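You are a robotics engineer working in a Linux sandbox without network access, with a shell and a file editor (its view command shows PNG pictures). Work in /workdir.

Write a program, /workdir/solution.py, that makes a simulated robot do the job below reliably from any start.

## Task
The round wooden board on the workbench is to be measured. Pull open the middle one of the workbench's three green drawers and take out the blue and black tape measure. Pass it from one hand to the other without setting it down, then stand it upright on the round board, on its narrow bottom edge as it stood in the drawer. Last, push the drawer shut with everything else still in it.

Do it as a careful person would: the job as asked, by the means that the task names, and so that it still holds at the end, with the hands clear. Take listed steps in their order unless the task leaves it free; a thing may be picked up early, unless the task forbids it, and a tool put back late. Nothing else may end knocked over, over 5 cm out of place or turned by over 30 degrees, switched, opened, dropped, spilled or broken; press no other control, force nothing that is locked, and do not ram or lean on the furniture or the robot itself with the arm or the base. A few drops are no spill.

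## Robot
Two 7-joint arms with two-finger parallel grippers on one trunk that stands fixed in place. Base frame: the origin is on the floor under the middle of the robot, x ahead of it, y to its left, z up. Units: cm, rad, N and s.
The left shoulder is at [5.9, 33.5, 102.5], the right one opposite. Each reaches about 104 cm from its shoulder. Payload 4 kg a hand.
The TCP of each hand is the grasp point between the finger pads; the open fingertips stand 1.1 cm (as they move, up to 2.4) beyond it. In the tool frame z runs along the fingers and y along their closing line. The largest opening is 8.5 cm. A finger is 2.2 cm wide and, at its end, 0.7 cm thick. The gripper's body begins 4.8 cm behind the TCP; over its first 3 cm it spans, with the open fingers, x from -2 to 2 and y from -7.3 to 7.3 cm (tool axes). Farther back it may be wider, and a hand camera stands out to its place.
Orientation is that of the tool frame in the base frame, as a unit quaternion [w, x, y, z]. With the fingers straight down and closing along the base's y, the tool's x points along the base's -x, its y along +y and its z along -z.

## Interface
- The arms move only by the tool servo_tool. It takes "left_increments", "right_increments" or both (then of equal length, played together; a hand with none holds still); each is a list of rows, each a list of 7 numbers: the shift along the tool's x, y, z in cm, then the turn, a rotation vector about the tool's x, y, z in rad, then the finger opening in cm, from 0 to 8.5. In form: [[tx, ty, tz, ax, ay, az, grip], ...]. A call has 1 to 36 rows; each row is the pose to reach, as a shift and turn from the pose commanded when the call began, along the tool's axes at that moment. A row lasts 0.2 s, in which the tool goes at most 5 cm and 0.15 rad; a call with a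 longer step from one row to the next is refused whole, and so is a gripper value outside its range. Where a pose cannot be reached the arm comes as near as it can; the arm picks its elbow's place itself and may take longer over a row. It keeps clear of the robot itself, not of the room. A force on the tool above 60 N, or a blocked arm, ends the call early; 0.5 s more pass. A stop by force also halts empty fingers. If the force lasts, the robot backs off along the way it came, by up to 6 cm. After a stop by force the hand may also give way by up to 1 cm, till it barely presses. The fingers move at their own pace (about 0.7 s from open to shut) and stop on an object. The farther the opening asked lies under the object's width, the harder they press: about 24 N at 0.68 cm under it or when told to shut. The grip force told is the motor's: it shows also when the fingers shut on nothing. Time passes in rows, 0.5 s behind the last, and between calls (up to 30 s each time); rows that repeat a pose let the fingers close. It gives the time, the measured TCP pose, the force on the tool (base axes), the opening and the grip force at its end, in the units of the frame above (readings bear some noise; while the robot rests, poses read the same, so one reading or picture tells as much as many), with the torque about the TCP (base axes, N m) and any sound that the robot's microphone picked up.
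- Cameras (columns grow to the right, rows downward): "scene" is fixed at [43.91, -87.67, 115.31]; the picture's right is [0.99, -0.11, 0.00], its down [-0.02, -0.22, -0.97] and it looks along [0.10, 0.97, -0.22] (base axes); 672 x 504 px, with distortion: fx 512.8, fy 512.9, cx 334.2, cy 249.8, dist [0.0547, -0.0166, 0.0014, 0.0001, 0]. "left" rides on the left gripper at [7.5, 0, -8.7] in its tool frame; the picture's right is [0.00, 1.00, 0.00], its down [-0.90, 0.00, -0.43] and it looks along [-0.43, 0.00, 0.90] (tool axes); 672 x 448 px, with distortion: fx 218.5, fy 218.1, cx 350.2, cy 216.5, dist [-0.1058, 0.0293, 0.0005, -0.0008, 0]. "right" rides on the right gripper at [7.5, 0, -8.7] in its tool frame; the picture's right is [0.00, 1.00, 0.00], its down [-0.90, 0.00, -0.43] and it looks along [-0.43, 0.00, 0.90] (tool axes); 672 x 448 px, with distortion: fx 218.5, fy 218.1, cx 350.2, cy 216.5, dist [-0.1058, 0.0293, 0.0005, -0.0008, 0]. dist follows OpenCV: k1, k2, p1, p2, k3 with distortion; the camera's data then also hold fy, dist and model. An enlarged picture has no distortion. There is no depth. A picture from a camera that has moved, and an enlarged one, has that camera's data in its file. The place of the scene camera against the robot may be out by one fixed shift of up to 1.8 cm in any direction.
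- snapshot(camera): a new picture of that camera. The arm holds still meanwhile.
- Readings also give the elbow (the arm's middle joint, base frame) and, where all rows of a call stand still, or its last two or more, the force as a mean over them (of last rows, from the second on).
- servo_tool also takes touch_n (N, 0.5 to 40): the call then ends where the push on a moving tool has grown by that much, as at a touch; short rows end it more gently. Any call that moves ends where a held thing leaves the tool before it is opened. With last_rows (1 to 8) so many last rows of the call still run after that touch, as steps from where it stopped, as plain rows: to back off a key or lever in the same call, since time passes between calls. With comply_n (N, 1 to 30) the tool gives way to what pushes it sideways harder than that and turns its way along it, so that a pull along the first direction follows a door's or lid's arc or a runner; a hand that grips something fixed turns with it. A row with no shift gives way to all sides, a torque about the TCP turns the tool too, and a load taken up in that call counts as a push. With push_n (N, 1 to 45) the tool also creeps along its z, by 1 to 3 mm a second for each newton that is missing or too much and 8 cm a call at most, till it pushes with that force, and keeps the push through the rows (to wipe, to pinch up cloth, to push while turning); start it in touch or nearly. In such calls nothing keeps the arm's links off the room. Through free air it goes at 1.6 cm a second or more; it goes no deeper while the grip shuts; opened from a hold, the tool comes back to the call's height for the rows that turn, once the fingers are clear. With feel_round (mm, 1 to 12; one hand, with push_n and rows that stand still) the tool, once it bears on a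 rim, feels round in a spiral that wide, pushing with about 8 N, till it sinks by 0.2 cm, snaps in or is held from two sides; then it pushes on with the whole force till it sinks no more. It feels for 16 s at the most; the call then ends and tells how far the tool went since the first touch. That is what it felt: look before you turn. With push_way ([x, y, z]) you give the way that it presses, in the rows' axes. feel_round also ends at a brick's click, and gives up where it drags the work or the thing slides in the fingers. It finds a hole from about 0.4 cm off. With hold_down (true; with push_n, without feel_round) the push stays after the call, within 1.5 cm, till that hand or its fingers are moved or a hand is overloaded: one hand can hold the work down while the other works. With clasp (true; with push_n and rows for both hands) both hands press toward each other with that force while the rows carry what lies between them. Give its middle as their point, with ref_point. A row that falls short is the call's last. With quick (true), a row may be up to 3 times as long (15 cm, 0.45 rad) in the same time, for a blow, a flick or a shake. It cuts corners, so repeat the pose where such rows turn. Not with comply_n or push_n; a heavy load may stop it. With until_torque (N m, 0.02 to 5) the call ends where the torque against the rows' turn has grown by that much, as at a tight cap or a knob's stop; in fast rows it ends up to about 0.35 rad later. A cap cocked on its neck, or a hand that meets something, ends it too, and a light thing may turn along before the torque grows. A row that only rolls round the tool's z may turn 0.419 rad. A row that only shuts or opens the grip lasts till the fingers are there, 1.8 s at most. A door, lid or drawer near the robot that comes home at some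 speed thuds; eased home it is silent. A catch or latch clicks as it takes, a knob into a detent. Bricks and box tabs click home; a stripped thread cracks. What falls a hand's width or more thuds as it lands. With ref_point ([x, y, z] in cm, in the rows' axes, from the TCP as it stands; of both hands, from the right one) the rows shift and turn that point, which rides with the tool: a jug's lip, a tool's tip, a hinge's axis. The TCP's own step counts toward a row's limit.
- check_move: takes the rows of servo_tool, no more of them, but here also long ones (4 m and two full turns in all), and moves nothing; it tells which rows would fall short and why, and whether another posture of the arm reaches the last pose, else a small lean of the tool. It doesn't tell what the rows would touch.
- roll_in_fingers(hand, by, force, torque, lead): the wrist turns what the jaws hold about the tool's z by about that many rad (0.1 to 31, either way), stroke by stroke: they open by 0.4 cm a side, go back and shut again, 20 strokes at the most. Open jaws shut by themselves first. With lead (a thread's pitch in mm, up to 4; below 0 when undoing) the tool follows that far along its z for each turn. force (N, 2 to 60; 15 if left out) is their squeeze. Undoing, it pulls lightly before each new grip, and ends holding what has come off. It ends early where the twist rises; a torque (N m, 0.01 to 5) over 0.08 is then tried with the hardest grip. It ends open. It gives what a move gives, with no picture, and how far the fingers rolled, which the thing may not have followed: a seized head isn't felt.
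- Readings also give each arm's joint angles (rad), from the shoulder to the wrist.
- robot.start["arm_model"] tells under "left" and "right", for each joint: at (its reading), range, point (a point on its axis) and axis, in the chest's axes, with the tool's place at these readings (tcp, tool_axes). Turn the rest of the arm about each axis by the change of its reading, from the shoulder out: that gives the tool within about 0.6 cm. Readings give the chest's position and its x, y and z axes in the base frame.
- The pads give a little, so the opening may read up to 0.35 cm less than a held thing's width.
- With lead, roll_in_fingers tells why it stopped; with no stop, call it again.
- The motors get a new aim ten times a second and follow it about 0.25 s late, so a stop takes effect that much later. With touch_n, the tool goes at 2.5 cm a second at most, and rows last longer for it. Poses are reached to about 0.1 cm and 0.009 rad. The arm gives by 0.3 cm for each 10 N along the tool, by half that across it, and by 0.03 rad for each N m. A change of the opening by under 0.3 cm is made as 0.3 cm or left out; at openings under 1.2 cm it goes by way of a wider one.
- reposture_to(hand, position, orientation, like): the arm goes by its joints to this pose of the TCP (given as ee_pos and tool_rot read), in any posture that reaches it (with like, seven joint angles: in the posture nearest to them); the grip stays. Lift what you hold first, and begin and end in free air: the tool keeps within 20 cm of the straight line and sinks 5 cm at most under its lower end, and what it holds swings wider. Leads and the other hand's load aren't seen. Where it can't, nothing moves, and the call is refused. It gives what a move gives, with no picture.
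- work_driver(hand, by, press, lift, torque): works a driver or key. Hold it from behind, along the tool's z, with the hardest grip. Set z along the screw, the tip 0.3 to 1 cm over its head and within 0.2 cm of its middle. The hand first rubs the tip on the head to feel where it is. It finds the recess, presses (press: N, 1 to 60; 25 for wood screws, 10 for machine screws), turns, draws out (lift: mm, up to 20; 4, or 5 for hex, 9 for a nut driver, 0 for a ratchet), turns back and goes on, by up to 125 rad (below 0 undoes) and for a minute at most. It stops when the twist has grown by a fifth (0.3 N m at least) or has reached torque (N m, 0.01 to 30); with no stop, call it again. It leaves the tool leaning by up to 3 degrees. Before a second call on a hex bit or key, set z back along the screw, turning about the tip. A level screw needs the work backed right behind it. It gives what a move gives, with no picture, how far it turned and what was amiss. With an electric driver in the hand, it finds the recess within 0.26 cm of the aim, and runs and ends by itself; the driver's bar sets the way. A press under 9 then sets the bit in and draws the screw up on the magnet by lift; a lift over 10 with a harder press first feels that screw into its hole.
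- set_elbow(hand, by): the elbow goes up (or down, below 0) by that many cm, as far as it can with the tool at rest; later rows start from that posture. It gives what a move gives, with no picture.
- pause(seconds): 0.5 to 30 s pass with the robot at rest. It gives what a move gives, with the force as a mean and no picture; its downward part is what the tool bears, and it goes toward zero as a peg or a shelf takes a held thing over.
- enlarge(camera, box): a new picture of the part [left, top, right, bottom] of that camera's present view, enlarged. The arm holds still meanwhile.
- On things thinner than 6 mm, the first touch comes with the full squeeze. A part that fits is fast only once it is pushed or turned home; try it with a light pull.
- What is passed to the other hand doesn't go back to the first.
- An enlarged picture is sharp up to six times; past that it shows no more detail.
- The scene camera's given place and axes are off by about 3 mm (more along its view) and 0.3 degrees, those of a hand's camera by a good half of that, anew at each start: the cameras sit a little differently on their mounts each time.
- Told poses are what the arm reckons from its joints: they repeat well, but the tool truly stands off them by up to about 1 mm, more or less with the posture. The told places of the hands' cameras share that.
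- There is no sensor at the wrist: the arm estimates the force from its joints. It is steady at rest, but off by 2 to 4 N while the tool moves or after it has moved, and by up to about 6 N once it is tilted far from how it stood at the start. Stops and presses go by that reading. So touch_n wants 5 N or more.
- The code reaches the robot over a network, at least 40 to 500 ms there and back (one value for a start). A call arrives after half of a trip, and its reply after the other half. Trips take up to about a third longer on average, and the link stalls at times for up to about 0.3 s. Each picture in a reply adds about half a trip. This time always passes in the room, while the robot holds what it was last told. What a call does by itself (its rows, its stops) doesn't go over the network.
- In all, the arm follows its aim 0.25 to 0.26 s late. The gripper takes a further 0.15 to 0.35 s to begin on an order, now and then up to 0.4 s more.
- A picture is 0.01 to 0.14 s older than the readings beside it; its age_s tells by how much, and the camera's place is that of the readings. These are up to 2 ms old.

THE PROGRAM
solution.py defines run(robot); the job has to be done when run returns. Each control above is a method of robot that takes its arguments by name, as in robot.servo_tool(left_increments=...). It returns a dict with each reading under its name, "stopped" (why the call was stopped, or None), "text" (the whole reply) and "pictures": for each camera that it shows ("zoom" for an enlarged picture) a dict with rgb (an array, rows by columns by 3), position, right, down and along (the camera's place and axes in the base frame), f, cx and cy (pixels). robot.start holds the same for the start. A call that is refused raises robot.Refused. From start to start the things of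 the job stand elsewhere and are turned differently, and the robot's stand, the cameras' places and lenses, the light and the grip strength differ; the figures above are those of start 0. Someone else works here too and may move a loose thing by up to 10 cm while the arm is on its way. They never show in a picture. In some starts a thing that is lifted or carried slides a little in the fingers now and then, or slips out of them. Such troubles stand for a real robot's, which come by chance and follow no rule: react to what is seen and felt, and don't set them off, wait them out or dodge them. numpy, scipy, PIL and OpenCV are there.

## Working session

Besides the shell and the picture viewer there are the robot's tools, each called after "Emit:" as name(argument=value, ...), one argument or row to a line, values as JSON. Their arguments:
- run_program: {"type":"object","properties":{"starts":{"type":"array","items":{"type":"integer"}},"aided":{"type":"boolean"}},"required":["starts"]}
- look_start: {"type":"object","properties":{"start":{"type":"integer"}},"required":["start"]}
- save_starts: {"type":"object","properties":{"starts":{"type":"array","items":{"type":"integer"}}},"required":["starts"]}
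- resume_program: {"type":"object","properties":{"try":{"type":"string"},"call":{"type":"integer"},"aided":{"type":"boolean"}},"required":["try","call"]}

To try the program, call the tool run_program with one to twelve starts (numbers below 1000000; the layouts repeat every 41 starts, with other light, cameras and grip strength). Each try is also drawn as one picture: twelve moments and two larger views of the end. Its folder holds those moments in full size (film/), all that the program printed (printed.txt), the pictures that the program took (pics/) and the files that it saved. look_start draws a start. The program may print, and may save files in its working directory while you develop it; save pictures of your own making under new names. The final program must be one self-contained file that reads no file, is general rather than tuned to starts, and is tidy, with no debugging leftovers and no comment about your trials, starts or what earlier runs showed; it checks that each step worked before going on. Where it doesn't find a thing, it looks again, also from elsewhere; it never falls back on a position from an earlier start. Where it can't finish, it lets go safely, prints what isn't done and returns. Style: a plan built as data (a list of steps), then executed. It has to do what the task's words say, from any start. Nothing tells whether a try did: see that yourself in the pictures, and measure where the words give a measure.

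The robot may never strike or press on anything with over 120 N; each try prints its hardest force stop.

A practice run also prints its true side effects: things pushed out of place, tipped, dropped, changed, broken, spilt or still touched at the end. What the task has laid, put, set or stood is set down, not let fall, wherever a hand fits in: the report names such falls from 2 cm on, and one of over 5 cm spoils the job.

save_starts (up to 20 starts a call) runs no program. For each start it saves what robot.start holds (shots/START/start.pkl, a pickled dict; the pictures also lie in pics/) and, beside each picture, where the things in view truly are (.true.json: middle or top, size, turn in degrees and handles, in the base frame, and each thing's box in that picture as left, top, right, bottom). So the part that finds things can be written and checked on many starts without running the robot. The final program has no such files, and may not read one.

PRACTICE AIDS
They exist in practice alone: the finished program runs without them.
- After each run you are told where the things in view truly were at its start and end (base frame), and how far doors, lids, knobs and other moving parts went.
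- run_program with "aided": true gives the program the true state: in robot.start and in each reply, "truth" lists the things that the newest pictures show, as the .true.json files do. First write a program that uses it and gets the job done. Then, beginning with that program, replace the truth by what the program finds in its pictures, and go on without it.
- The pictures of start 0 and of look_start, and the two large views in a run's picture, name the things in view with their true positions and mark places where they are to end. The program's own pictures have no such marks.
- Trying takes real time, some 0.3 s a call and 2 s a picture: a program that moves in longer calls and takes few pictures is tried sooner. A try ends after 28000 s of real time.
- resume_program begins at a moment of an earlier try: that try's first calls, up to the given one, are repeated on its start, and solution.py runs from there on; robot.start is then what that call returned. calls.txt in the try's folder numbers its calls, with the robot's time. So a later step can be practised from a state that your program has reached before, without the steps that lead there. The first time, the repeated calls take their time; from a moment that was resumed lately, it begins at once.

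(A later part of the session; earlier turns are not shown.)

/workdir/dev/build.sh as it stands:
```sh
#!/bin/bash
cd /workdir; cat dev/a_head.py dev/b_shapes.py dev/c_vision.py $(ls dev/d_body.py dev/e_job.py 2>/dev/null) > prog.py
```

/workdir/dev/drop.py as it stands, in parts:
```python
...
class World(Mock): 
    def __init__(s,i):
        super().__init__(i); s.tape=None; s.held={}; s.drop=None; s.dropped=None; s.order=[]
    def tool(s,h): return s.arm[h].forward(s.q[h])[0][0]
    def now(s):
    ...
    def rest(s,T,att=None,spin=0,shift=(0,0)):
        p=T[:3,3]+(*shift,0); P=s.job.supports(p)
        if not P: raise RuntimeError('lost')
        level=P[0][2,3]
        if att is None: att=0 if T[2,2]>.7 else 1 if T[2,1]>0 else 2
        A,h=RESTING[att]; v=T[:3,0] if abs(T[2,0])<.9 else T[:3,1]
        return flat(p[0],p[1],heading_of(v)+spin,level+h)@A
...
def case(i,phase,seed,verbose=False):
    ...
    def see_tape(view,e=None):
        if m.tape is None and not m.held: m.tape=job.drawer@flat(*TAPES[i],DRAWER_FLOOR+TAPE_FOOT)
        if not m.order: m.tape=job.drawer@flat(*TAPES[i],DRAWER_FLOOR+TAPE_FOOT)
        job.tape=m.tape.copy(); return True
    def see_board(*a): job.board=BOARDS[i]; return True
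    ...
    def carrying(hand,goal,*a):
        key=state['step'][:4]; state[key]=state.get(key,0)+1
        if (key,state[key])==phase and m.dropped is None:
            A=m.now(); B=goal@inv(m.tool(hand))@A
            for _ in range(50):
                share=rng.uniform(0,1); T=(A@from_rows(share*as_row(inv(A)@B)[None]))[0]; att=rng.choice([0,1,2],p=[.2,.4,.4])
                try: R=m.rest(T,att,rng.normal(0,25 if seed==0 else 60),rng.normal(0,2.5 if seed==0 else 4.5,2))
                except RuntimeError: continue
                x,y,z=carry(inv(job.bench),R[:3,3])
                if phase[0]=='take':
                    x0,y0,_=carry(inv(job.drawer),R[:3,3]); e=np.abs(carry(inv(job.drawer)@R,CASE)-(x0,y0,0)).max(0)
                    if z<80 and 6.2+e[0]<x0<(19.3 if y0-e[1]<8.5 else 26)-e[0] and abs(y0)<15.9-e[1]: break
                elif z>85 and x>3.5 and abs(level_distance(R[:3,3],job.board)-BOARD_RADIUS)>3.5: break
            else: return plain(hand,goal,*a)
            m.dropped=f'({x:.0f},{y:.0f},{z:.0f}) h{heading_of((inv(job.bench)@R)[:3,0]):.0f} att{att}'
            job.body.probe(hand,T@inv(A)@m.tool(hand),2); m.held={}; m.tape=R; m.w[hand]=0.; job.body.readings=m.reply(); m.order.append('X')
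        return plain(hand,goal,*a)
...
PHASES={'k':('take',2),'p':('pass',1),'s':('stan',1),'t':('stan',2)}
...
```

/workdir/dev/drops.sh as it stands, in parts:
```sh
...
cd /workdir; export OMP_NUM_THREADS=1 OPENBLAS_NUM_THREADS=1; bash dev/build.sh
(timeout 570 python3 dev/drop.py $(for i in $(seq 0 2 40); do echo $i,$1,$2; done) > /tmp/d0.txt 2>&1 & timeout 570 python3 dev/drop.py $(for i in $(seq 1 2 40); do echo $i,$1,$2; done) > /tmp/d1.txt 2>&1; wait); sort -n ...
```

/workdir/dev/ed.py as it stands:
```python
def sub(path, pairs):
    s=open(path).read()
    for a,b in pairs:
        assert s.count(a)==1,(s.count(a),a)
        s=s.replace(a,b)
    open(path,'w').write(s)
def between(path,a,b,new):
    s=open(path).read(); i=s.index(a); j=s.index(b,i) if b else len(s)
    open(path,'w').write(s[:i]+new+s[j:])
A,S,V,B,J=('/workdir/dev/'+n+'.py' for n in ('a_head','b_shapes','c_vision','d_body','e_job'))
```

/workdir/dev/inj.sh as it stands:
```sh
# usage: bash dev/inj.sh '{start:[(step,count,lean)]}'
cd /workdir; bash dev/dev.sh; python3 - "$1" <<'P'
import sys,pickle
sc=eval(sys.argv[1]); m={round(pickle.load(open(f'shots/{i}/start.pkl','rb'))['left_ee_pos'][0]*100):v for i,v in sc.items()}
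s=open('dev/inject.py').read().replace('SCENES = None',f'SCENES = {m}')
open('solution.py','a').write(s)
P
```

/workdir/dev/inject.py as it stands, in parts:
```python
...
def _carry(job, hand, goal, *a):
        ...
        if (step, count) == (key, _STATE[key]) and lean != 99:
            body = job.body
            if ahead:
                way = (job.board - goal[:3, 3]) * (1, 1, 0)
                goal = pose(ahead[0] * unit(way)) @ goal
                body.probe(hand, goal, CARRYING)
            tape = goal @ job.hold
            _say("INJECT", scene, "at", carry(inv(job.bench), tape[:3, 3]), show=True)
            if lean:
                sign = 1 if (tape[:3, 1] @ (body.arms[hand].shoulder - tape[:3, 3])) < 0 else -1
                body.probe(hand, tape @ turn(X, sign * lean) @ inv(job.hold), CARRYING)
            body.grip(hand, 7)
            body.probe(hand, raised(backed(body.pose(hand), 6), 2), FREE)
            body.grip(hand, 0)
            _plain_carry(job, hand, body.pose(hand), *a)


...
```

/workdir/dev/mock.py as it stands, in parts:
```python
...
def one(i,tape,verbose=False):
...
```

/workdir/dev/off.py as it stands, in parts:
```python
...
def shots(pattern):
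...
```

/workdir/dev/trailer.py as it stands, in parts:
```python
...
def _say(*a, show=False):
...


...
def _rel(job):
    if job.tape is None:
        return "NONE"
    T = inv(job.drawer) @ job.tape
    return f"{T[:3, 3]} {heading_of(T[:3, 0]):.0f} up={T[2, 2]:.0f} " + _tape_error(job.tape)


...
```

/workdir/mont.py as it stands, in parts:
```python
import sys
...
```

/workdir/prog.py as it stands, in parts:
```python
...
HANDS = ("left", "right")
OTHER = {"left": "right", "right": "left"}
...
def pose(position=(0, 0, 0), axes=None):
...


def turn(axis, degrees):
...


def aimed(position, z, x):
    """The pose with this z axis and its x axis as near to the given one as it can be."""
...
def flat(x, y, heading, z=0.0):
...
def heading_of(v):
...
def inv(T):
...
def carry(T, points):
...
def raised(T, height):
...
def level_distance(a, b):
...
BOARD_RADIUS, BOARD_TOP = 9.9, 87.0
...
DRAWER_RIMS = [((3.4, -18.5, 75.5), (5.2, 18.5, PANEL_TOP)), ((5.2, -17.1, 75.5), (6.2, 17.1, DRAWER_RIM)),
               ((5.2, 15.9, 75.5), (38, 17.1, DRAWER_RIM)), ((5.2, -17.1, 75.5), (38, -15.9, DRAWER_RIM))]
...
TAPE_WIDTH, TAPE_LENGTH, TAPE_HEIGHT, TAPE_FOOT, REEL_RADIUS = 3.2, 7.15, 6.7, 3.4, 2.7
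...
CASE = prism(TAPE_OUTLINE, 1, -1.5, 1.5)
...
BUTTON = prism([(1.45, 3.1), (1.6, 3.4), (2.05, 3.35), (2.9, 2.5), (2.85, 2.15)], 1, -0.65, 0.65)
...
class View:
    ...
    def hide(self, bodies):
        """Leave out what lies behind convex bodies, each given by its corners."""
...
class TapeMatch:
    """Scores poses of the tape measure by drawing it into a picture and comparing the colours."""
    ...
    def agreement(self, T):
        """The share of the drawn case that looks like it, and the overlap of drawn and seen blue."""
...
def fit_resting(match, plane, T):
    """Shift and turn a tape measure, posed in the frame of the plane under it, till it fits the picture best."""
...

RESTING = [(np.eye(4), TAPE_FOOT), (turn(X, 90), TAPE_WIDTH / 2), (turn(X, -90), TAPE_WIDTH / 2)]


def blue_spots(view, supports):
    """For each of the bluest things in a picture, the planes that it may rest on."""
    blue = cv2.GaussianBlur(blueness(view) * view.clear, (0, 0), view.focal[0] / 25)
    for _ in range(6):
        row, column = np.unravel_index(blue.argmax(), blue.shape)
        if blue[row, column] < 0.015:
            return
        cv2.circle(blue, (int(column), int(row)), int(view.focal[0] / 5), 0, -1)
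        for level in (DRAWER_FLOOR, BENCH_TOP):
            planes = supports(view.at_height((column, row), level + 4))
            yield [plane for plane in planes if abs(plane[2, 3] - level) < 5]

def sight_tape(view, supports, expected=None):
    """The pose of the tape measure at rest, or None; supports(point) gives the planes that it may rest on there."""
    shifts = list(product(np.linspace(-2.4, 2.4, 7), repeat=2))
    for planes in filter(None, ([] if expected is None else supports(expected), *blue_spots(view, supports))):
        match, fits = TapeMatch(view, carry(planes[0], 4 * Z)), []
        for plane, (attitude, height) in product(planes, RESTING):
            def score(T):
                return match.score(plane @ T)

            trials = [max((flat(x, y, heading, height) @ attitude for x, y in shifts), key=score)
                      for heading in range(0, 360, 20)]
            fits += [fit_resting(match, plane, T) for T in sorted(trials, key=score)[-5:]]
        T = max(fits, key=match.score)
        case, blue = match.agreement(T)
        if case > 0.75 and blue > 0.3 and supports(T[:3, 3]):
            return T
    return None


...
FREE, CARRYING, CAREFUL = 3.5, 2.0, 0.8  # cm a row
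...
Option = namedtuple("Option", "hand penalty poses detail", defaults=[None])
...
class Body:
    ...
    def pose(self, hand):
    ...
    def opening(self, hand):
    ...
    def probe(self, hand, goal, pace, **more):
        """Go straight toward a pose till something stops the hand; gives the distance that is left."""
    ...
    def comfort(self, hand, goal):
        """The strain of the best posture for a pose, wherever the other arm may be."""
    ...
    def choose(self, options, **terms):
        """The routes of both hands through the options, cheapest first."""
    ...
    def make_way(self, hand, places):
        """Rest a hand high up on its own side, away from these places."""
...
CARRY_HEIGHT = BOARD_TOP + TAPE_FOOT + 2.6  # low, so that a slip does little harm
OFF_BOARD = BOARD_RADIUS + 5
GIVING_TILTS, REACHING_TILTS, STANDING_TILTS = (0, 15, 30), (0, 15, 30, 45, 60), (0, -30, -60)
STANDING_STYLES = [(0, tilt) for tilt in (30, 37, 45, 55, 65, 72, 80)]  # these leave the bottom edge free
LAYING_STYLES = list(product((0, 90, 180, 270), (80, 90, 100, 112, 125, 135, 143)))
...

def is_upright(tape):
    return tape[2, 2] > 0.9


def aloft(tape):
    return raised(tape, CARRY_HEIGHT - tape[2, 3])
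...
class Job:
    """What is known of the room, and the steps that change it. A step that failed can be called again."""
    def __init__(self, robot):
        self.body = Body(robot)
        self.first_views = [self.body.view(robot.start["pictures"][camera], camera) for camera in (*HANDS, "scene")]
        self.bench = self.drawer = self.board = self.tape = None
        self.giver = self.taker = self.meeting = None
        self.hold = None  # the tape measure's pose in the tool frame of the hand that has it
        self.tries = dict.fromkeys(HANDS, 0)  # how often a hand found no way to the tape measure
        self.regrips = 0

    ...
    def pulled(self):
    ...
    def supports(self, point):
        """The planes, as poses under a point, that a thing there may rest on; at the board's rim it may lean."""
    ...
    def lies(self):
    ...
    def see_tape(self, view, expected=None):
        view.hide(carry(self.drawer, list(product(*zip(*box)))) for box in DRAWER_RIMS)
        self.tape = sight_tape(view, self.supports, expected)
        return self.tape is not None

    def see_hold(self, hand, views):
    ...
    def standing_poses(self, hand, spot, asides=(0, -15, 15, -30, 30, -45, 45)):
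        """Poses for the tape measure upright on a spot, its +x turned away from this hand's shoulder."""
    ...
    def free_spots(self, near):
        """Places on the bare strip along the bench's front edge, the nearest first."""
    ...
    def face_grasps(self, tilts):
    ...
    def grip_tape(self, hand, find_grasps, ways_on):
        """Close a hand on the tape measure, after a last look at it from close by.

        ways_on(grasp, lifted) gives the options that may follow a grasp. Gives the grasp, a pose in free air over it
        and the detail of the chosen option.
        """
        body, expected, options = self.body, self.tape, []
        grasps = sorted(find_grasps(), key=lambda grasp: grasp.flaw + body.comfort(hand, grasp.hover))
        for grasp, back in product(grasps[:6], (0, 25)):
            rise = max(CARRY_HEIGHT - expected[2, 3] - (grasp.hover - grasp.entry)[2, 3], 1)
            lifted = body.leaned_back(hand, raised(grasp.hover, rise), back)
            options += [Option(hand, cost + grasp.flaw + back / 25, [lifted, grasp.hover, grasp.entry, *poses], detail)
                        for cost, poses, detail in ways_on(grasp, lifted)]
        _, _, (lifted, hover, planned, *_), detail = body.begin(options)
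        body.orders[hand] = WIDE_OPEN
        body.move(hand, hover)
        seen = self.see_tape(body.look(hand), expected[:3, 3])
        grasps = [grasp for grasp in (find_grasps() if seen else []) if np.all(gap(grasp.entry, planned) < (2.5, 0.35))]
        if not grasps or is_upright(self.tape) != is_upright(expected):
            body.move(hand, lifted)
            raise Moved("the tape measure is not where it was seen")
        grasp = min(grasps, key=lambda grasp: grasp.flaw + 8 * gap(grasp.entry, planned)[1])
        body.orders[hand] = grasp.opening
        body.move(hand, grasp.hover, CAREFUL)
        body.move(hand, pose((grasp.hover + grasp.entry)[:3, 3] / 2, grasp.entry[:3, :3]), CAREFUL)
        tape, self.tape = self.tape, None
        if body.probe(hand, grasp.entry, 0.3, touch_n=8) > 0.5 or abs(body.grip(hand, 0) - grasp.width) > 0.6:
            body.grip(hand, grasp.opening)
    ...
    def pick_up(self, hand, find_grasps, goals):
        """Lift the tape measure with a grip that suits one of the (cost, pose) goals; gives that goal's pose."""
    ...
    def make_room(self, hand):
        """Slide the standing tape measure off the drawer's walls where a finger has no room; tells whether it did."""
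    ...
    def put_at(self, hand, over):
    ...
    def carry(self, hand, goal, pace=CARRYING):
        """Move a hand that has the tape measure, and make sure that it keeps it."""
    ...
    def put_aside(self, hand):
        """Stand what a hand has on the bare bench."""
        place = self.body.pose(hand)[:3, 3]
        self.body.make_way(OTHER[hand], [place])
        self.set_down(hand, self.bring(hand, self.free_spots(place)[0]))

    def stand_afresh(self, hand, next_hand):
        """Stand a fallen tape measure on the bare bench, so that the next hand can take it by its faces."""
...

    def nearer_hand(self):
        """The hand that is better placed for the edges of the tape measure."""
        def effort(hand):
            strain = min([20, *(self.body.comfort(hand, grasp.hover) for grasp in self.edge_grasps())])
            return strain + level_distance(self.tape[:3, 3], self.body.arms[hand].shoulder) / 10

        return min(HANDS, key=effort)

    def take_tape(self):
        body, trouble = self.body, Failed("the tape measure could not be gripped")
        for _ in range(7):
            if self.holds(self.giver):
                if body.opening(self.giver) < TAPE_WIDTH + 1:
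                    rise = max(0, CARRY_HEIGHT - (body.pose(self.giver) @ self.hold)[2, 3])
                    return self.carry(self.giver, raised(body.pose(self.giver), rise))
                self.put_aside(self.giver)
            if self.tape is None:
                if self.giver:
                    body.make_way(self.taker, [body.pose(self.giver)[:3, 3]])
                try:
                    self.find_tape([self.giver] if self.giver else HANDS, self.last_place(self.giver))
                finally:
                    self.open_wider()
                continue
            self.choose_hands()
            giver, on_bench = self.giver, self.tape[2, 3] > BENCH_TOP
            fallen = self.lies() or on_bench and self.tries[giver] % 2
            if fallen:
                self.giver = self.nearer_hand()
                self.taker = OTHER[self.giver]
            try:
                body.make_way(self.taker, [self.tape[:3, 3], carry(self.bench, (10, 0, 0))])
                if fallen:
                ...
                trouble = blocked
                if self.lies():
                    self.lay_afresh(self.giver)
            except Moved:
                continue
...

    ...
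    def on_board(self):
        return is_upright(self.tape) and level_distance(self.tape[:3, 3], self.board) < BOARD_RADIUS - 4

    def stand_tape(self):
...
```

View /workdir/m.png

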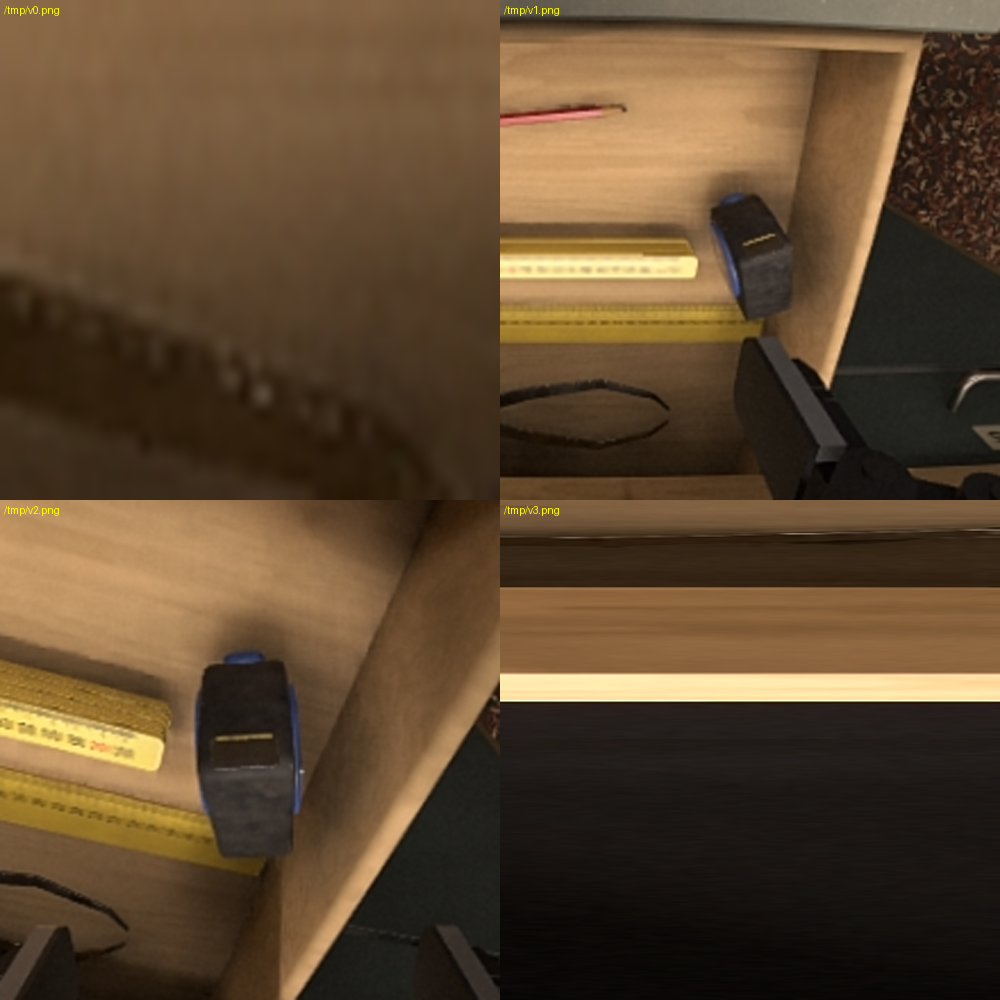

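```bash
cd /workdir && export OMP_NUM_THREADS=1 OPENBLAS_NUM_THREADS=1 && cat > t19.py <<'EOF'
import sys; sys.path[:0]=['/workdir','/workdir/dev']
from off import *
import prog,re
def rest(roll):
    A=turn(Y,roll); return A,-carry(A,np.vstack([CASE,BUTTON]))[:,2].min()
def best(view,plane,att,height):
    shifts = list(product(np.linspace(-2.4, 2.4, 7), repeat=2))
    match=TapeMatch(view, carry(plane, 4 * Z))
    score=lambda T: match.score(plane@T)
    trials = [max((flat(x, y, heading, height) @ att for x, y in shifts), key=score) for heading in range(0, 360, 20)]
    T=max([fit_resting(match, plane, T) for T in sorted(trials, key=score)[-3:]],key=match.score)
    return match.score(T),match.agreement(T),T
for pat in sys.argv[1:]:
  for s in shots(pat):
    if s['cam']=='scene' or s['step'] is None or s['step'][:4] in('find','pass','push'): continue
    log=open(os.path.dirname(os.path.dirname(s['file']))+'/log.txt').read()
    if not re.search(rf"^\[{s['n']} \d+s\] see_tape",log,re.M): continue
    j=s['job']; v=s['view']; v.hide(carry(j.drawer, list(product(*zip(*box)))) for box in DRAWER_RIMS)
    t0=time.time(); T=sight_tape(v,j.supports,None if j.tape is None else j.tape[:3,3]); dt=time.time()-t0
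    p=(T if T is not None else j.tape)
    if p is None: continue
    plane=min(j.supports(p[:3,3]),key=lambda P:abs(p[2,3]-3-P[2,3]))
    R={r:best(v,plane,*rest(r)) for r in (0,90,120,150,180,210,240,270)}
    t=s['true']('tape'); b=max(list(R)[1:],key=lambda r:R[r][0])
    print(s['name'],s['n'],s['step'][:4],'none' if T is None else f'{T[2,2]:.0f}',t and t['tilt'],f'up {R[0][0]:.0f}',np.array(R[0][1]),f'best {b} {R[b][0]/R[0][0]:.3f}',np.array(R[b][1]),np.array([R[r][0]/R[0][0] for r in R][1:]),f'{dt:.1f}s',flush=True)
    if pat.startswith('028') and s['n']>70: break
EOF
(timeout 500 python3 t19.py 028_start15 '029_start20[67]*' > /tmp/a.txt 2>&1 & timeout 500 python3 t19.py '030_start205*' > /tmp/b.txt 2>&1; wait); cat /tmp/a.txt /tmp/b.txt | cut -c1-170
```

```text
028_start15/021_left 15 pull 1 1 up 4044 [0.96 0.73] best 270 0.845 [0.89 0.63] [0.71 0.67 0.58 0.65 0.62 0.64 0.85] 1.0s
028_start15/025_left 18 take 1 None up 3472 [0.98 0.49] best 270 0.854 [0.97 0.25] [0.81 0.81 0.78 0.79 0.82 0.8  0.85] 0.9s
028_start15/065_left 48 take 1 155 up 2571 [0.89 0.42] best 210 1.164 [0.89 0.58] [1.06 1.04 1.08 1.04 1.16 1.04 1.07] 1.0s
028_start15/072_left 53 take none None up 2711 [0.93 0.15] best 210 1.146 [0.94 0.42] [1.1  1.05 1.06 1.05 1.15 1.05 1.05] 3.9s
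028_start15/081_left 60 take none None up 2688 [0.94 0.11] best 90 1.126 [0.92 0.51] [1.13 1.02 1.02 1.04 1.12 1.03 1.01] 3.7s
028_start15/090_left 67 take none None up 2707 [0.93 0.15] best 210 1.135 [0.94 0.43] [1.09 1.04 1.06 1.05 1.14 1.04 1.04] 4.5s
028_start15/098_left 74 take none None up 2688 [0.94 0.14] best 90 1.142 [0.92 0.53] [1.14 1.05 1.03 1.05 1.12 1.04 1.02] 4.6s
029_start2060/021_right 15 pull 1 None up 3592 [0.92 0.72] best 270 0.678 [0.7  0.66] [0.64 0.58 0.49 0.47 0.53 0.56 0.68] 1.0s
029_start2060/027_right 19 take 1 None up 3624 [0.92 0.74] best 270 0.636 [0.7  0.68] [0.51 0.45 0.47 0.43 0.48 0.48 0.64] 0.9s
029_start2060/069_left 50 stan 1 None up 3132 [0.99 0.6 ] best 270 0.929 [0.98 0.51] [0.83 0.84 0.79 0.78 0.81 0.81 0.93] 1.0s
029_start2063/024_left 17 pull 1 None up 3977 [0.96 0.73] best 270 0.820 [0.88 0.65] [0.66 0.59 0.5  0.57 0.52 0.55 0.82] 1.0s
029_start2063/028_left 20 take 1 None up 3193 [0.97 0.54] best 270 0.848 [0.96 0.38] [0.74 0.76 0.64 0.68 0.71 0.69 0.85] 0.9s
029_start2063/072_right 52 stan 1 None up 3334 [0.91 0.76] best 270 0.568 [0.64 0.73] [0.51 0.5  0.51 0.44 0.49 0.5  0.57] 1.0s
029_start2064/024_left 17 pull 1 None up 3196 [0.97 0.57] best 270 0.903 [0.97 0.45] [0.77 0.79 0.74 0.74 0.76 0.73 0.9 ] 1.0s
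029_start2064/028_left 20 take 1 None up 3014 [0.92 0.68] best 150 0.995 [0.82 0.  ] [0.44 0.96 1.   0.45 0.91 0.94 0.64] 1.0s
029_start2064/073_right 53 stan 1 None up 3329 [0.99 0.55] best 270 0.917 [0.98 0.39] [0.87 0.86 0.87 0.82 0.85 0.87 0.92] 1.0s
029_start2072/020_right 15 pull 1 None up 4708 [0.94 0.76] best 120 0.720 [0.82 0.49] [0.66 0.72 0.62 0.52 0.64 0.63 0.71] 1.0s
029_start2072/026_left 19 take 1 None up 4233 [0.97 0.71] best 270 0.900 [0.91 0.6 ] [0.84 0.79 0.87 0.86 0.88 0.78 0.9 ] 0.9s
029_start2072/038_left 27 take 1 None up 4023 [0.97 0.7 ] best 270 0.850 [0.9  0.61] [0.79 0.74 0.67 0.74 0.71 0.74 0.85] 1.0s
029_start2072/043_left 31 take 1 None up 3417 [0.98 0.49] best 270 0.888 [0.98 0.35] [0.83 0.84 0.85 0.81 0.81 0.83 0.89] 1.0s
029_start2072/058_left 42 take 1 None up 3315 [0.92 0.71] best 270 0.610 [0.67 0.68] [0.59 0.56 0.55 0.52 0.56 0.55 0.61] 1.0s
029_start2072/062_left 45 take 1 None up 3431 [0.99 0.5 ] best 270 0.877 [0.98 0.35] [0.82 0.83 0.84 0.79 0.8  0.81 0.88] 0.9s
029_start2072/100_right 76 stan 1 None up 3672 [0.93 0.75] best 90 0.567 [0.79 0.1 ] [0.57 0.54 0.54 0.49 0.52 0.55 0.55] 1.0s
029_start2076/031_right 24 pull 1 None up 3793 [0.95 0.73] best 270 0.854 [0.87 0.66] [0.66 0.63 0.53 0.57 0.54 0.57 0.85] 1.0s
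029_start2076/035_right 27 take 1 None up 3880 [0.94 0.73] best 270 0.587 [0.69 0.7 ] [0.53 0.48 0.48 0.44 0.48 0.5  0.59] 0.9s
029_start2076/075_left 57 stan 1 None up 3064 [0.98 0.58] best 270 0.905 [0.97 0.49] [0.8  0.84 0.76 0.74 0.78 0.77 0.9 ] 0.9s
029_start2078/022_left 16 pull 1 None up 4336 [0.93 0.73] best 270 0.912 [0.84 0.75] [0.7  0.66 0.66 0.64 0.64 0.65 0.91] 0.9s
029_start2078/038_left 28 open 1 None up 3854 [0.92 0.73] best 270 0.707 [0.7  0.68] [0.65 0.62 0.55 0.48 0.57 0.57 0.71] 1.8s
029_start2078/045_left 33 take 1 None up 3574 [0.93 0.67] best 270 0.622 [0.69 0.65] [0.53 0.5  0.45 0.47 0.47 0.48 0.62] 0.9s
029_start2078/084_right 63 stan 1 None up 3138 [0.99 0.6 ] best 270 0.959 [0.99 0.55] [0.86 0.86 0.83 0.8  0.82 0.85 0.96] 1.0s
029_start2079/020_left 15 pull 1 None up 4325 [0.94 0.73] best 270 0.916 [0.86 0.69] [0.68 0.59 0.6  0.68 0.66 0.59 0.92] 0.9s
029_start2079/036_left 27 open 1 None up 3915 [0.93 0.73] best 270 0.714 [0.71 0.69] [0.64 0.55 0.46 0.49 0.52 0.52 0.71] 2.0s
029_start2079/040_left 30 take 1 None up 3050 [0.97 0.54] best 270 0.813 [0.94 0.33] [0.75 0.73 0.72 0.73 0.73 0.73 0.81] 1.0s
029_start2079/081_right 61 stan 1 None up 3643 [0.95 0.78] best 90 0.577 [0.8  0.02] [0.58 0.57 0.57 0.51 0.55 0.57 0.56] 0.9s
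030_start2050/021_left 15 pull 1 None up 3884 [0.95 0.72] best 270 0.731 [0.77 0.66] [0.65 0.6  0.57 0.53 0.58 0.54 0.73] 1.0s
030_start2050/027_left 19 take 1 None up 2987 [0.97 0.5 ] best 270 0.817 [0.93 0.32] [0.73 0.74 0.73 0.69 0.72 0.72 0.82] 1.0s
030_start2050/068_right 49 stan 1 None up 3584 [0.93 0.78] best 270 0.586 [0.68 0.75] [0.54 0.53 0.53 0.47 0.51 0.54 0.59] 1.0s
030_start2051/020_right 15 pull 1 None up 3221 [0.98 0.64] best 270 0.926 [0.97 0.57] [0.8  0.83 0.76 0.73 0.76 0.74 0.93] 1.0s
030_start2051/026_left 19 take 1 None up 3361 [0.93 0.67] best 270 0.624 [0.68 0.63] [0.47 0.46 0.39 0.39 0.42 0.43 0.62] 1.0s
030_start2051/068_right 50 stan 1 None up 3301 [0.99 0.6 ] best 270 0.959 [0.99 0.55] [0.85 0.85 0.81 0.8  0.82 0.84 0.96] 1.0s
030_start2052/020_left 15 pull 1 None up 3682 [0.97 0.73] best 270 0.914 [0.91 0.68] [0.71 0.71 0.62 0.67 0.67 0.69 0.91] 0.9s
030_start2052/024_left 18 take 1 None up 3287 [0.9  0.61] best 270 0.837 [0.81 0.57] [0.51 0.47 0.48 0.5  0.52 0.58 0.84] 0.9s
030_start2052/064_right 48 stan 1 None up 2984 [0.98 0.54] best 270 0.912 [0.97 0.36] [0.89 0.87 0.9  0.83 0.87 0.9  0.91] 1.0s
030_start2053/020_left 15 pull 1 None up 3619 [0.93 0.75] best 270 0.713 [0.72 0.73] [0.62 0.61 0.5  0.48 0.55 0.55 0.71] 1.0s
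030_start2053/027_left 20 take 1 None up 3690 [0.95 0.7 ] best 270 0.709 [0.72 0.67] [0.52 0.46 0.43 0.44 0.46 0.48 0.71] 1.0s
030_start2053/069_right 51 stan 1 None up 3171 [0.99 0.57] best 270 0.948 [0.99 0.52] [0.85 0.87 0.81 0.81 0.81 0.85 0.95] 1.0s
030_start2054/020_right 15 pull 1 None up 4025 [0.94 0.72] best 270 0.687 [0.74 0.64] [0.64 0.66 0.63 0.54 0.6  0.62 0.69] 1.0s
030_start2054/029_left 21 take 1 None up 3112 [0.92 0.65] best 270 0.653 [0.69 0.59] [0.46 0.46 0.44 0.46 0.47 0.44 0.65] 1.0s
030_start2054/071_right 52 stan 1 None up 3309 [0.99 0.52] best 270 0.953 [0.99 0.43] [0.92 0.89 0.91 0.86 0.87 0.9  0.95] 1.0s
030_start2055/020_right 15 pull 1 None up 4373 [0.94 0.73] best 270 0.758 [0.8  0.69] [0.67 0.61 0.55 0.56 0.57 0.53 0.76] 1.0s
030_start2055/026_left 19 take 1 None up 3451 [0.98 0.48] best 270 0.877 [0.97 0.31] [0.82 0.84 0.84 0.82 0.82 0.81 0.88] 0.9s
030_start2055/068_right 50 stan 1 None up 3567 [0.94 0.76] best 270 0.581 [0.68 0.7 ] [0.56 0.54 0.52 0.48 0.5  0.52 0.58] 1.0s
030_start2056/020_right 15 pull 1 None up 3922 [0.93 0.72] best 270 0.721 [0.74 0.66] [0.61 0.61 0.59 0.51 0.58 0.56 0.72] 1.0s
030_start2056/026_left 19 take 1 None up 2816 [0.97 0.5 ] best 120 0.851 [0.84 0.15] [0.79 0.85 0.81 0.8  0.82 0.84 0.84] 1.0s
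030_start2056/068_right 50 stan 1 None up 3521 [0.94 0.78] best 270 0.556 [0.65 0.73] [0.53 0.52 0.53 0.46 0.51 0.52 0.56] 1.0s
030_start2057/020_left 15 pull 1 None up 3571 [0.96 0.73] best 270 0.900 [0.87 0.71] [0.67 0.63 0.64 0.63 0.69 0.78 0.9 ] 0.9s
030_start2057/024_left 18 take 1 None up 3176 [0.92 0.62] best 270 0.793 [0.76 0.59] [0.52 0.51 0.47 0.49 0.52 0.55 0.79] 1.0s
030_start2057/065_right 48 stan 1 None up 3267 [0.98 0.56] best 270 0.922 [0.98 0.41] [0.88 0.87 0.87 0.83 0.85 0.87 0.92] 1.0s
030_start2059/021_left 15 pull 1 None up 3577 [0.94 0.75] best 270 0.686 [0.72 0.69] [0.62 0.59 0.47 0.48 0.52 0.53 0.69] 1.0s
030_start2059/027_left 19 take 1 None up 3213 [0.98 0.49] best 270 0.847 [0.97 0.26] [0.82 0.8  0.77 0.75 0.77 0.81 0.85] 0.9s
030_start2059/067_right 50 stan 1 None up 3259 [0.92 0.78] best 270 0.630 [0.67 0.73] [0.52 0.54 0.48 0.44 0.47 0.48 0.63] 1.0s
```

```bash
cd /workdir && mkdir -p dev/bak4 && cp dev/[a-e]_*.py dev/bak4/ && cat > /tmp/e.py <<'EOF'
import sys; sys.path.insert(0,'dev')
from ed import *
sub(V,[('''RESTING = [(np.eye(4), TAPE_FOOT), (turn(X, 90), TAPE_WIDTH / 2), (turn(X, -90), TAPE_WIDTH / 2)]

''','''RESTING = [(np.eye(4), TAPE_FOOT), (turn(X, 90), TAPE_WIDTH / 2), (turn(X, -90), TAPE_WIDTH / 2)]
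ROLLED = [(turn(Y, roll), TAPE_LENGTH / 2) for roll in (90, 210, 270)]


def is_upright(tape):
    return tape[2, 2] > 0.9


def is_rolled(tape):
    """Whether the tape measure stands on another edge than its bottom one."""
    return not is_upright(tape) and abs(tape[2, 1]) < 0.7

'''),
('''def sight_tape(view, supports, expected=None):
    """The pose of the tape measure at rest, or None; supports(point) gives the planes that it may rest on there."""
''','''def sight_tape(view, supports, attitudes, expected=None):
    """The pose of the tape measure at rest, or None; supports(point) gives the planes that it may rest on there."""
'''),
('in product(planes, RESTING):','in product(planes, attitudes):'),
('''        T = max(fits, key=match.score)
''','''        T = max(fits, key=lambda fit: match.score(fit) * (0.96 if is_rolled(fit) else 1))
''')])
sub(J,[('''def is_upright(tape):
    return tape[2, 2] > 0.9


''',''),
('''GIVING_TILTS, REACHING_TILTS, STANDING_TILTS = (0, 15, 30), (0, 15, 30, 45, 60), (0, -30, -60)
''','''GIVING_TILTS, REACHING_TILTS = (0, 15, 30), (0, 15, 30, 45, 60)
STANDING_TILTS, TIPPING_TILTS = (0, -30, -60), (0, 15, -30)
'''),
('''        self.hold = None  # the''','''        self.rolled = False  # it stands on a wrong edge, and self.tape is then an upright pose in its place
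        self.hold = None  # the'''),
('''        self.tape = sight_tape(view, self.supports, expected)
        return self.tape is not None
''','''        tape = sight_tape(view, self.supports, RESTING if self.hold is None else RESTING + ROLLED, expected)
        self.rolled = tape is not None and is_rolled(tape)
        self.tape = aimed(tape[:3, 3], Z, np.cross(tape[:3, 1], Z)) if self.rolled else tape
        return tape is not None
'''),
('''        body, expected, options = self.body, self.tape, []
''','''        body, expected, rolled, options = self.body, self.tape, self.rolled, []
'''),
('''        if not grasps or is_upright(self.tape) != is_upright(expected):
''','''        if not grasps or is_upright(self.tape) != is_upright(expected) or self.rolled != rolled:
'''),
('''        place = self.body.pose(hand)[:3, 3]
        self.body.make_way(OTHER[hand], [place])
''','''        tool = self.body.pose(hand)
        place = tool[:3, 3]
        self.carry(hand, raised(tool, max(0, CARRY_HEIGHT - (tool @ self.hold)[2, 3])))
        self.body.make_way(OTHER[hand], [place])
'''),
('''    def nearer_hand(self):
''','''    def tip_over(self, hand):
        """Lean a tape measure that stands on a wrong edge down onto the bare bench, from where it can be stood up."""
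        goals = [(rank, aloft(stand) @ turn(X, lean)) for rank, spot in enumerate(self.free_spots(self.tape[:3, 3])[:4])
                 for stand in self.standing_poses(hand, spot) for lean in (40, -40)]
        self.put_at(hand, self.pick_up(hand, lambda: self.face_grasps(TIPPING_TILTS), goals))

    def nearer_hand(self):
'''),
('''                if body.opening(self.giver) < TAPE_WIDTH + 1:
                    rise = max(0, CARRY_HEIGHT - (body.pose(self.giver) @ self.hold)[2, 3])
                    return self.carry(self.giver, raised(body.pose(self.giver), rise))
''',''),
('''            fallen = self.lies() or on_bench and self.tries[giver] % 2
''','''            fallen = self.lies() or self.rolled or on_bench and self.tries[giver] % 2
'''),
('''                if fallen:
                    self.stand_afresh(self.giver, giver)
''','''                if self.rolled:
                    self.tip_over(self.giver)
                elif fallen:
                    self.stand_afresh(self.giver, giver)
'''),
('''        return is_upright(self.tape) and level_distance(self.tape[:3, 3], self.board) < BOARD_RADIUS - 4
''','''        return not (self.lies() or self.rolled) and level_distance(self.tape[:3, 3], self.board) < BOARD_RADIUS - 4
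'''),
('''                if self.lies():
                    self.stand_afresh(hand, hand)
''','''                if self.rolled:
                    self.tip_over(hand)
                elif self.lies():
                    self.stand_afresh(hand, hand)
''')])
# mock: rolled drops
s=open('dev/drop.py').read()
s=s.replace("job.tape=m.tape.copy(); return True","job.tape=m.tape.copy(); job.rolled=m.rolled and is_upright(m.tape); m.rolled=job.rolled; return True")
s=s.replace("s.order=[]\n","s.order=[]; s.rolled=False\n",1)
s=s.replace("att=0 if T[2,2]>.7 else 1 if T[2,1]>0 else 2","att=0 if T[2,2]>.88 else 1 if T[2,1]>0 else 2")
s=s.replace("att=rng.choice([0,1,2],p=[.2,.4,.4])","att=rng.choice([0,1,2],p=[.2,.4,.4]) if seed<9 else 0; m.rolled=seed>=9")
open('dev/drop.py','w').write(s)
EOF
python3 /tmp/e.py; bash dev/build.sh; awk 'length>120 {print FILENAME": "FNR": "$0}' dev/[a-e]_*.py; cat dev/drops.sh; export OMP_NUM_THREADS=1 OPENBLAS_NUM_THREADS=1
(timeout 560 python3 dev/drop.py $(for i in 0 2 4 8 10 13 15 22 26 29 33 37; do echo $i,k,9; done) > /tmp/a.txt 2>&1 & timeout 560 python3 dev/drop.py $(for i in 1 3 5 11 14 18; do echo $i,t,9 $i,p,9; done) > /tmp/b.txt 2>&1; wait); cat /tmp/a.txt /tmp/b.txt | cut -c1-200
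```

```text
# usage: drops.sh phase seed
cd /workdir; export OMP_NUM_THREADS=1 OPENBLAS_NUM_THREADS=1; bash dev/build.sh
(timeout 570 python3 dev/drop.py $(for i in $(seq 0 2 40); do echo $i,$1,$2; done) > /tmp/d0.txt 2>&1 & timeout 570 python3 dev/drop.py $(for i in $(seq 1 2 40); do echo $i,$1,$2; done) > /tmp/d1.txt 2>&1; wait); sort -n /tmp/d0.txt /tmp/d1.txt | tee /tmp/drop_$1$2.txt | sed "s/('[a-z]*', [0-9])//" | cut -c1-150
0 ('take', 2) 9 ok (-16,13,72) h-150 att0 l X l le l r take:F n=83 cpu=18
2 ('take', 2) 9 ok (-10,8,72) h24 att0 l X l le l r take:F n=83 cpu=19
4 ('take', 2) 9 ok (-16,11,72) h-162 att0 l X l le l r take:F n=86 cpu=18
8 ('take', 2) 9 ok (-17,6,72) h126 att0 l X l le l r take:F n=95 cpu=19
10 ('take', 2) 9 FAIL (-19,11,72) h-91 att0 r X take:F take:B take:B take:B take:B take:B n=29 cpu=15
13 ('take', 2) 9 ok (-14,12,72) h163 att0 l X r re l r take:F n=89 cpu=18
15 ('take', 2) 9 ok (-8,10,72) h135 att0 l X l le l r take:F n=83 cpu=19
22 ('take', 2) 9 ok (-13,11,72) h-165 att0 le l X l le l r take:F n=93 cpu=21
26 ('take', 2) 9 ok (-6,5,72) h-82 att0 r X r le r l take:F n=92 cpu=14
29 ('take', 2) 9 ok (-16,7,72) h-164 att0 l X l le l r take:F n=96 cpu=19
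33 ('take', 2) 9 ok (-15,10,72) h-65 att0 l X l le l r take:F n=86 cpu=18
37 ('take', 2) 9 FAIL (-5,14,72) h-9 att0 l X take:F take:B take:B take:B take:B take:B n=38 cpu=15
1 ('stan', 2) 9 ok (16,-6,90) h-109 att0 l r X r rz re r stan:F n=102 cpu=23
1 ('pass', 1) 9 ok (6,15,88) h83 att0 l X l le l r pass:F n=89 cpu=19
3 ('stan', 2) 9 ok (22,-9,88) h-10 att0 l r X r re r stan:F n=89 cpu=17
3 ('pass', 1) 9 ok (16,-1,88) h89 att0 l X r re l r pass:F n=88 cpu=19
5 ('stan', 2) 9 FAIL (27,-14,90) h-164 att0 l r X stan:F stan:B stan:B stan:B stan:B stan:B n=43 cpu=12
5 ('pass', 1) 9 ok (6,2,88) h-79 att0 l X l le l r pass:F n=86 cpu=19
11 ('stan', 2) 9 FAIL (31,1,88) h-144 att0 l r X stan:F stan:B stan:B stan:B stan:B stan:B n=43 cpu=11
11 ('pass', 1) 9 ok (5,5,88) h174 att0 l X l le l r pass:F n=87 cpu=18
14 ('stan', 2) 9 FAIL (20,-18,88) h-47 att0 l r X stan:F stan:B stan:B stan:B stan:B stan:B n=44 cpu=9
14 ('pass', 1) 9 FAIL (7,-4,88) h26 att0 l X pass:F pass:B pass:B pass:B pass:B pass:B n=34 cpu=20
18 ('stan', 2) 9 FAIL (43,-12,90) h-116 att0 l r X stan:F stan:B stan:B stan:B stan:B stan:B n=45 cpu=13
18 ('pass', 1) 9 ok (10,15,88) h-21 att0 l X l le l r pass:F n=90 cpu=18
```

```bash
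cd /workdir && export OMP_NUM_THREADS=1 OPENBLAS_NUM_THREADS=1; cat > t20.py <<'EOF'
import sys
sys.path[:0]=['/workdir','/workdir/dev']
import drop, prog
from prog import *
np.set_printoptions(precision=2,suppress=True,linewidth=200)
plain=Job.tip_over
def tip(self,hand):
    print('hand',hand,'tape in drawer',(inv(self.drawer)@self.tape)[:3,3],heading_of((inv(self.drawer)@self.tape)[:3,0]),'pulled',self.pulled())
    for h in HANDS:
        G=self.face_grasps((0,15,30,-30))
        print(h,[(round(g.flaw,1),round(self.body.comfort(h,g.hover),1)) for g in G])
    try: plain(self,hand)
    except Failed as e: print(repr(e))
    raise SystemExit
Job.tip_over=tip
i,p,s=sys.argv[1].split(',')
m=drop.case(int(i),drop.PHASES[p],int(s))
EOF
python3 t20.py 10,k,9 | sed 's/np.float64//g' & python3 t20.py 37,k,9 | sed 's/np.float64//g'; wait
```

```text
hand left tape in drawer [ 8.61 10.7  72.  ] -91.18847788292341 pulled 27.86246162831273
left []
right []
Blocked('no clear way for the arm')
hand left tape in drawer [17.37 13.65 72.  ] -9.383557711050619 pulled 30.000000282844205
left []
right []
Blocked('no clear way for the arm')
```

```bash
cd /workdir && cat > /tmp/e.py <<'EOF'
import sys; sys.path.insert(0,'dev')
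from ed import *
sub(J,[('''            fallen = self.lies() or self.rolled or on_bench and self.tries[giver] % 2
''','''            fallen = self.lies() or on_bench and self.tries[giver] % 2
'''),
('''                if self.rolled:
                    self.tip_over(self.giver)
                elif fallen:
                    self.stand_afresh(self.giver, giver)
                    self.tries[giver] = 0
                elif not self.make_room(giver):
''','''                if fallen:
                    self.stand_afresh(self.giver, giver)
                    self.tries[giver] = 0
                elif self.make_room(giver):
                    continue
                elif self.rolled:
                    self.tip_over(giver)
                else:
''')])
EOF
python3 /tmp/e.py; bash dev/build.sh; export OMP_NUM_THREADS=1 OPENBLAS_NUM_THREADS=1
(timeout 560 python3 dev/drop.py $(for i in 0 2 4 8 10 12 14 16; do echo $i,k,9; done) > /tmp/a.txt 2>&1 & timeout 560 python3 dev/drop.py $(for i in 13 15 22 26 29 33 37 39; do echo $i,k,9; done) > /tmp/b.txt 2>&1; wait); cat /tmp/a.txt /tmp/b.txt | cut -c1-200
```

```text
0 ('take', 2) 9 ok (-16,13,72) h-150 att0 l X l le l r take:F n=83 cpu=17
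2 ('take', 2) 9 ok (-10,8,72) h24 att0 l X l le l r take:F n=83 cpu=18
4 ('take', 2) 9 ok (-16,11,72) h-162 att0 l X l le l r take:F n=86 cpu=17
8 ('take', 2) 9 ok (-17,6,72) h126 att0 l X l le l r take:F n=95 cpu=17
10 ('take', 2) 9 ok (-19,11,72) h-91 att0 r X re r le l r take:F n=94 cpu=17
12 ('take', 2) 9 ok (-18,-11,72) h86 att0 l X l re r l take:F n=85 cpu=17
14 ('take', 2) 9 ok (-17,10,72) h-179 att0 l X l Nl lz le le le le le le l r take:F take:B take:B n=183 cpu=37
16 ('take', 2) 9 ok (-10,9,72) h-147 att0 l X l le l r take:F n=84 cpu=17
13 ('take', 2) 9 FAIL (-14,12,72) h163 att0 l X le take:F take:B take:B take:B take:B take:B n=38 cpu=64
15 ('take', 2) 9 ok (-8,10,72) h135 att0 l X l le l r take:F n=83 cpu=17
22 ('take', 2) 9 ok (-13,11,72) h-165 att0 le l X l le l r take:F n=93 cpu=20
26 ('take', 2) 9 ok (-6,5,72) h-82 att0 r X r le r l take:F n=92 cpu=13
29 ('take', 2) 9 ok (-16,7,72) h-164 att0 l X l le l r take:F n=96 cpu=18
33 ('take', 2) 9 ok (-15,10,72) h-65 att0 l X l le l r take:F n=86 cpu=17
37 ('take', 2) 9 ok (-5,14,72) h-9 att0 l X le l le l r take:F n=104 cpu=20
39 ('take', 2) 9 ok (-11,11,72) h-30 att0 l X l le l r take:F n=84 cpu=18
```

```bash
cd /workdir && cat > /tmp/e.py <<'EOF'
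import sys; sys.path.insert(0,'dev')
from ed import *
sub(J,[('''            if fallen:
                self.giver = self.nearer_hand()
''','''            if fallen or self.rolled:
                self.giver = self.nearer_hand()
'''),
('''                elif self.make_room(giver):
                    continue
                elif self.rolled:
                    self.tip_over(giver)
''','''                elif self.make_room(self.giver):
                    continue
                elif self.rolled:
                    self.tip_over(self.giver)
''')])
sub('/workdir/dev/inject.py',[('''            if lean:
''','''            if abs(lean) > 500:
                roll = lean - 1000 * np.sign(lean)
                opts = [Option(hand, 0, [raised(tape, 0.5) @ turn(Y, r) @ inv(job.hold)]) for r in (roll, -roll)]
                o = body.choose(opts, straight=True)[0].option
                body.probe(hand, o.poses[0], CARRYING)
                _say("rolled", (body.pose(hand) @ job.hold)[2, :3], show=True)
            elif lean:
''')])
sub('/workdir/dev/trailer.py',[('''up={T[2, 2]:.0f} "''','''up={T[2, 2]:.0f}{' ROLLED' * job.rolled} "''')])
EOF
python3 /tmp/e.py; bash dev/inj.sh '{15:[("take",2,45)],9:[("pass",1,1075)],24:[("take",2,1075)],3:[("take",2,1080)],17:[("take",2,1070)]}'; sed -n '/def take_tape/,/def pass_tape/p' dev/e_job.py
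```

```text
    def take_tape(self):
        body, trouble = self.body, Failed("the tape measure could not be gripped")
        for _ in range(7):
            if self.holds(self.giver):
                self.put_aside(self.giver)
            if self.tape is None:
                if self.giver:
                    body.make_way(self.taker, [body.pose(self.giver)[:3, 3]])
                try:
                    self.find_tape([self.giver] if self.giver else HANDS, self.last_place(self.giver))
                finally:
                    self.open_wider()
                continue
            self.choose_hands()
            giver, on_bench = self.giver, self.tape[2, 3] > BENCH_TOP
            fallen = self.lies() or on_bench and self.tries[giver] % 2
            if fallen or self.rolled:
                self.giver = self.nearer_hand()
                self.taker = OTHER[self.giver]
            try:
                body.make_way(self.taker, [self.tape[:3, 3], carry(self.bench, (10, 0, 0))])
                if fallen:
                    self.stand_afresh(self.giver, giver)
                    self.tries[giver] = 0
                elif self.make_room(self.giver):
                    continue
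                elif self.rolled:
                    self.tip_over(self.giver)
                else:
                    tilts = REACHING_TILTS if on_bench else GIVING_TILTS
                    self.meeting = self.pick_up(giver, lambda: self.face_grasps(tilts), self.meetings())
                    return
            except Blocked as blocked:
                self.tries[giver] += 1
                trouble = blocked
                if self.lies():
                    self.lay_afresh(self.giver)
            except Moved:
                continue
        raise trouble

    def pass_tape(self):
```

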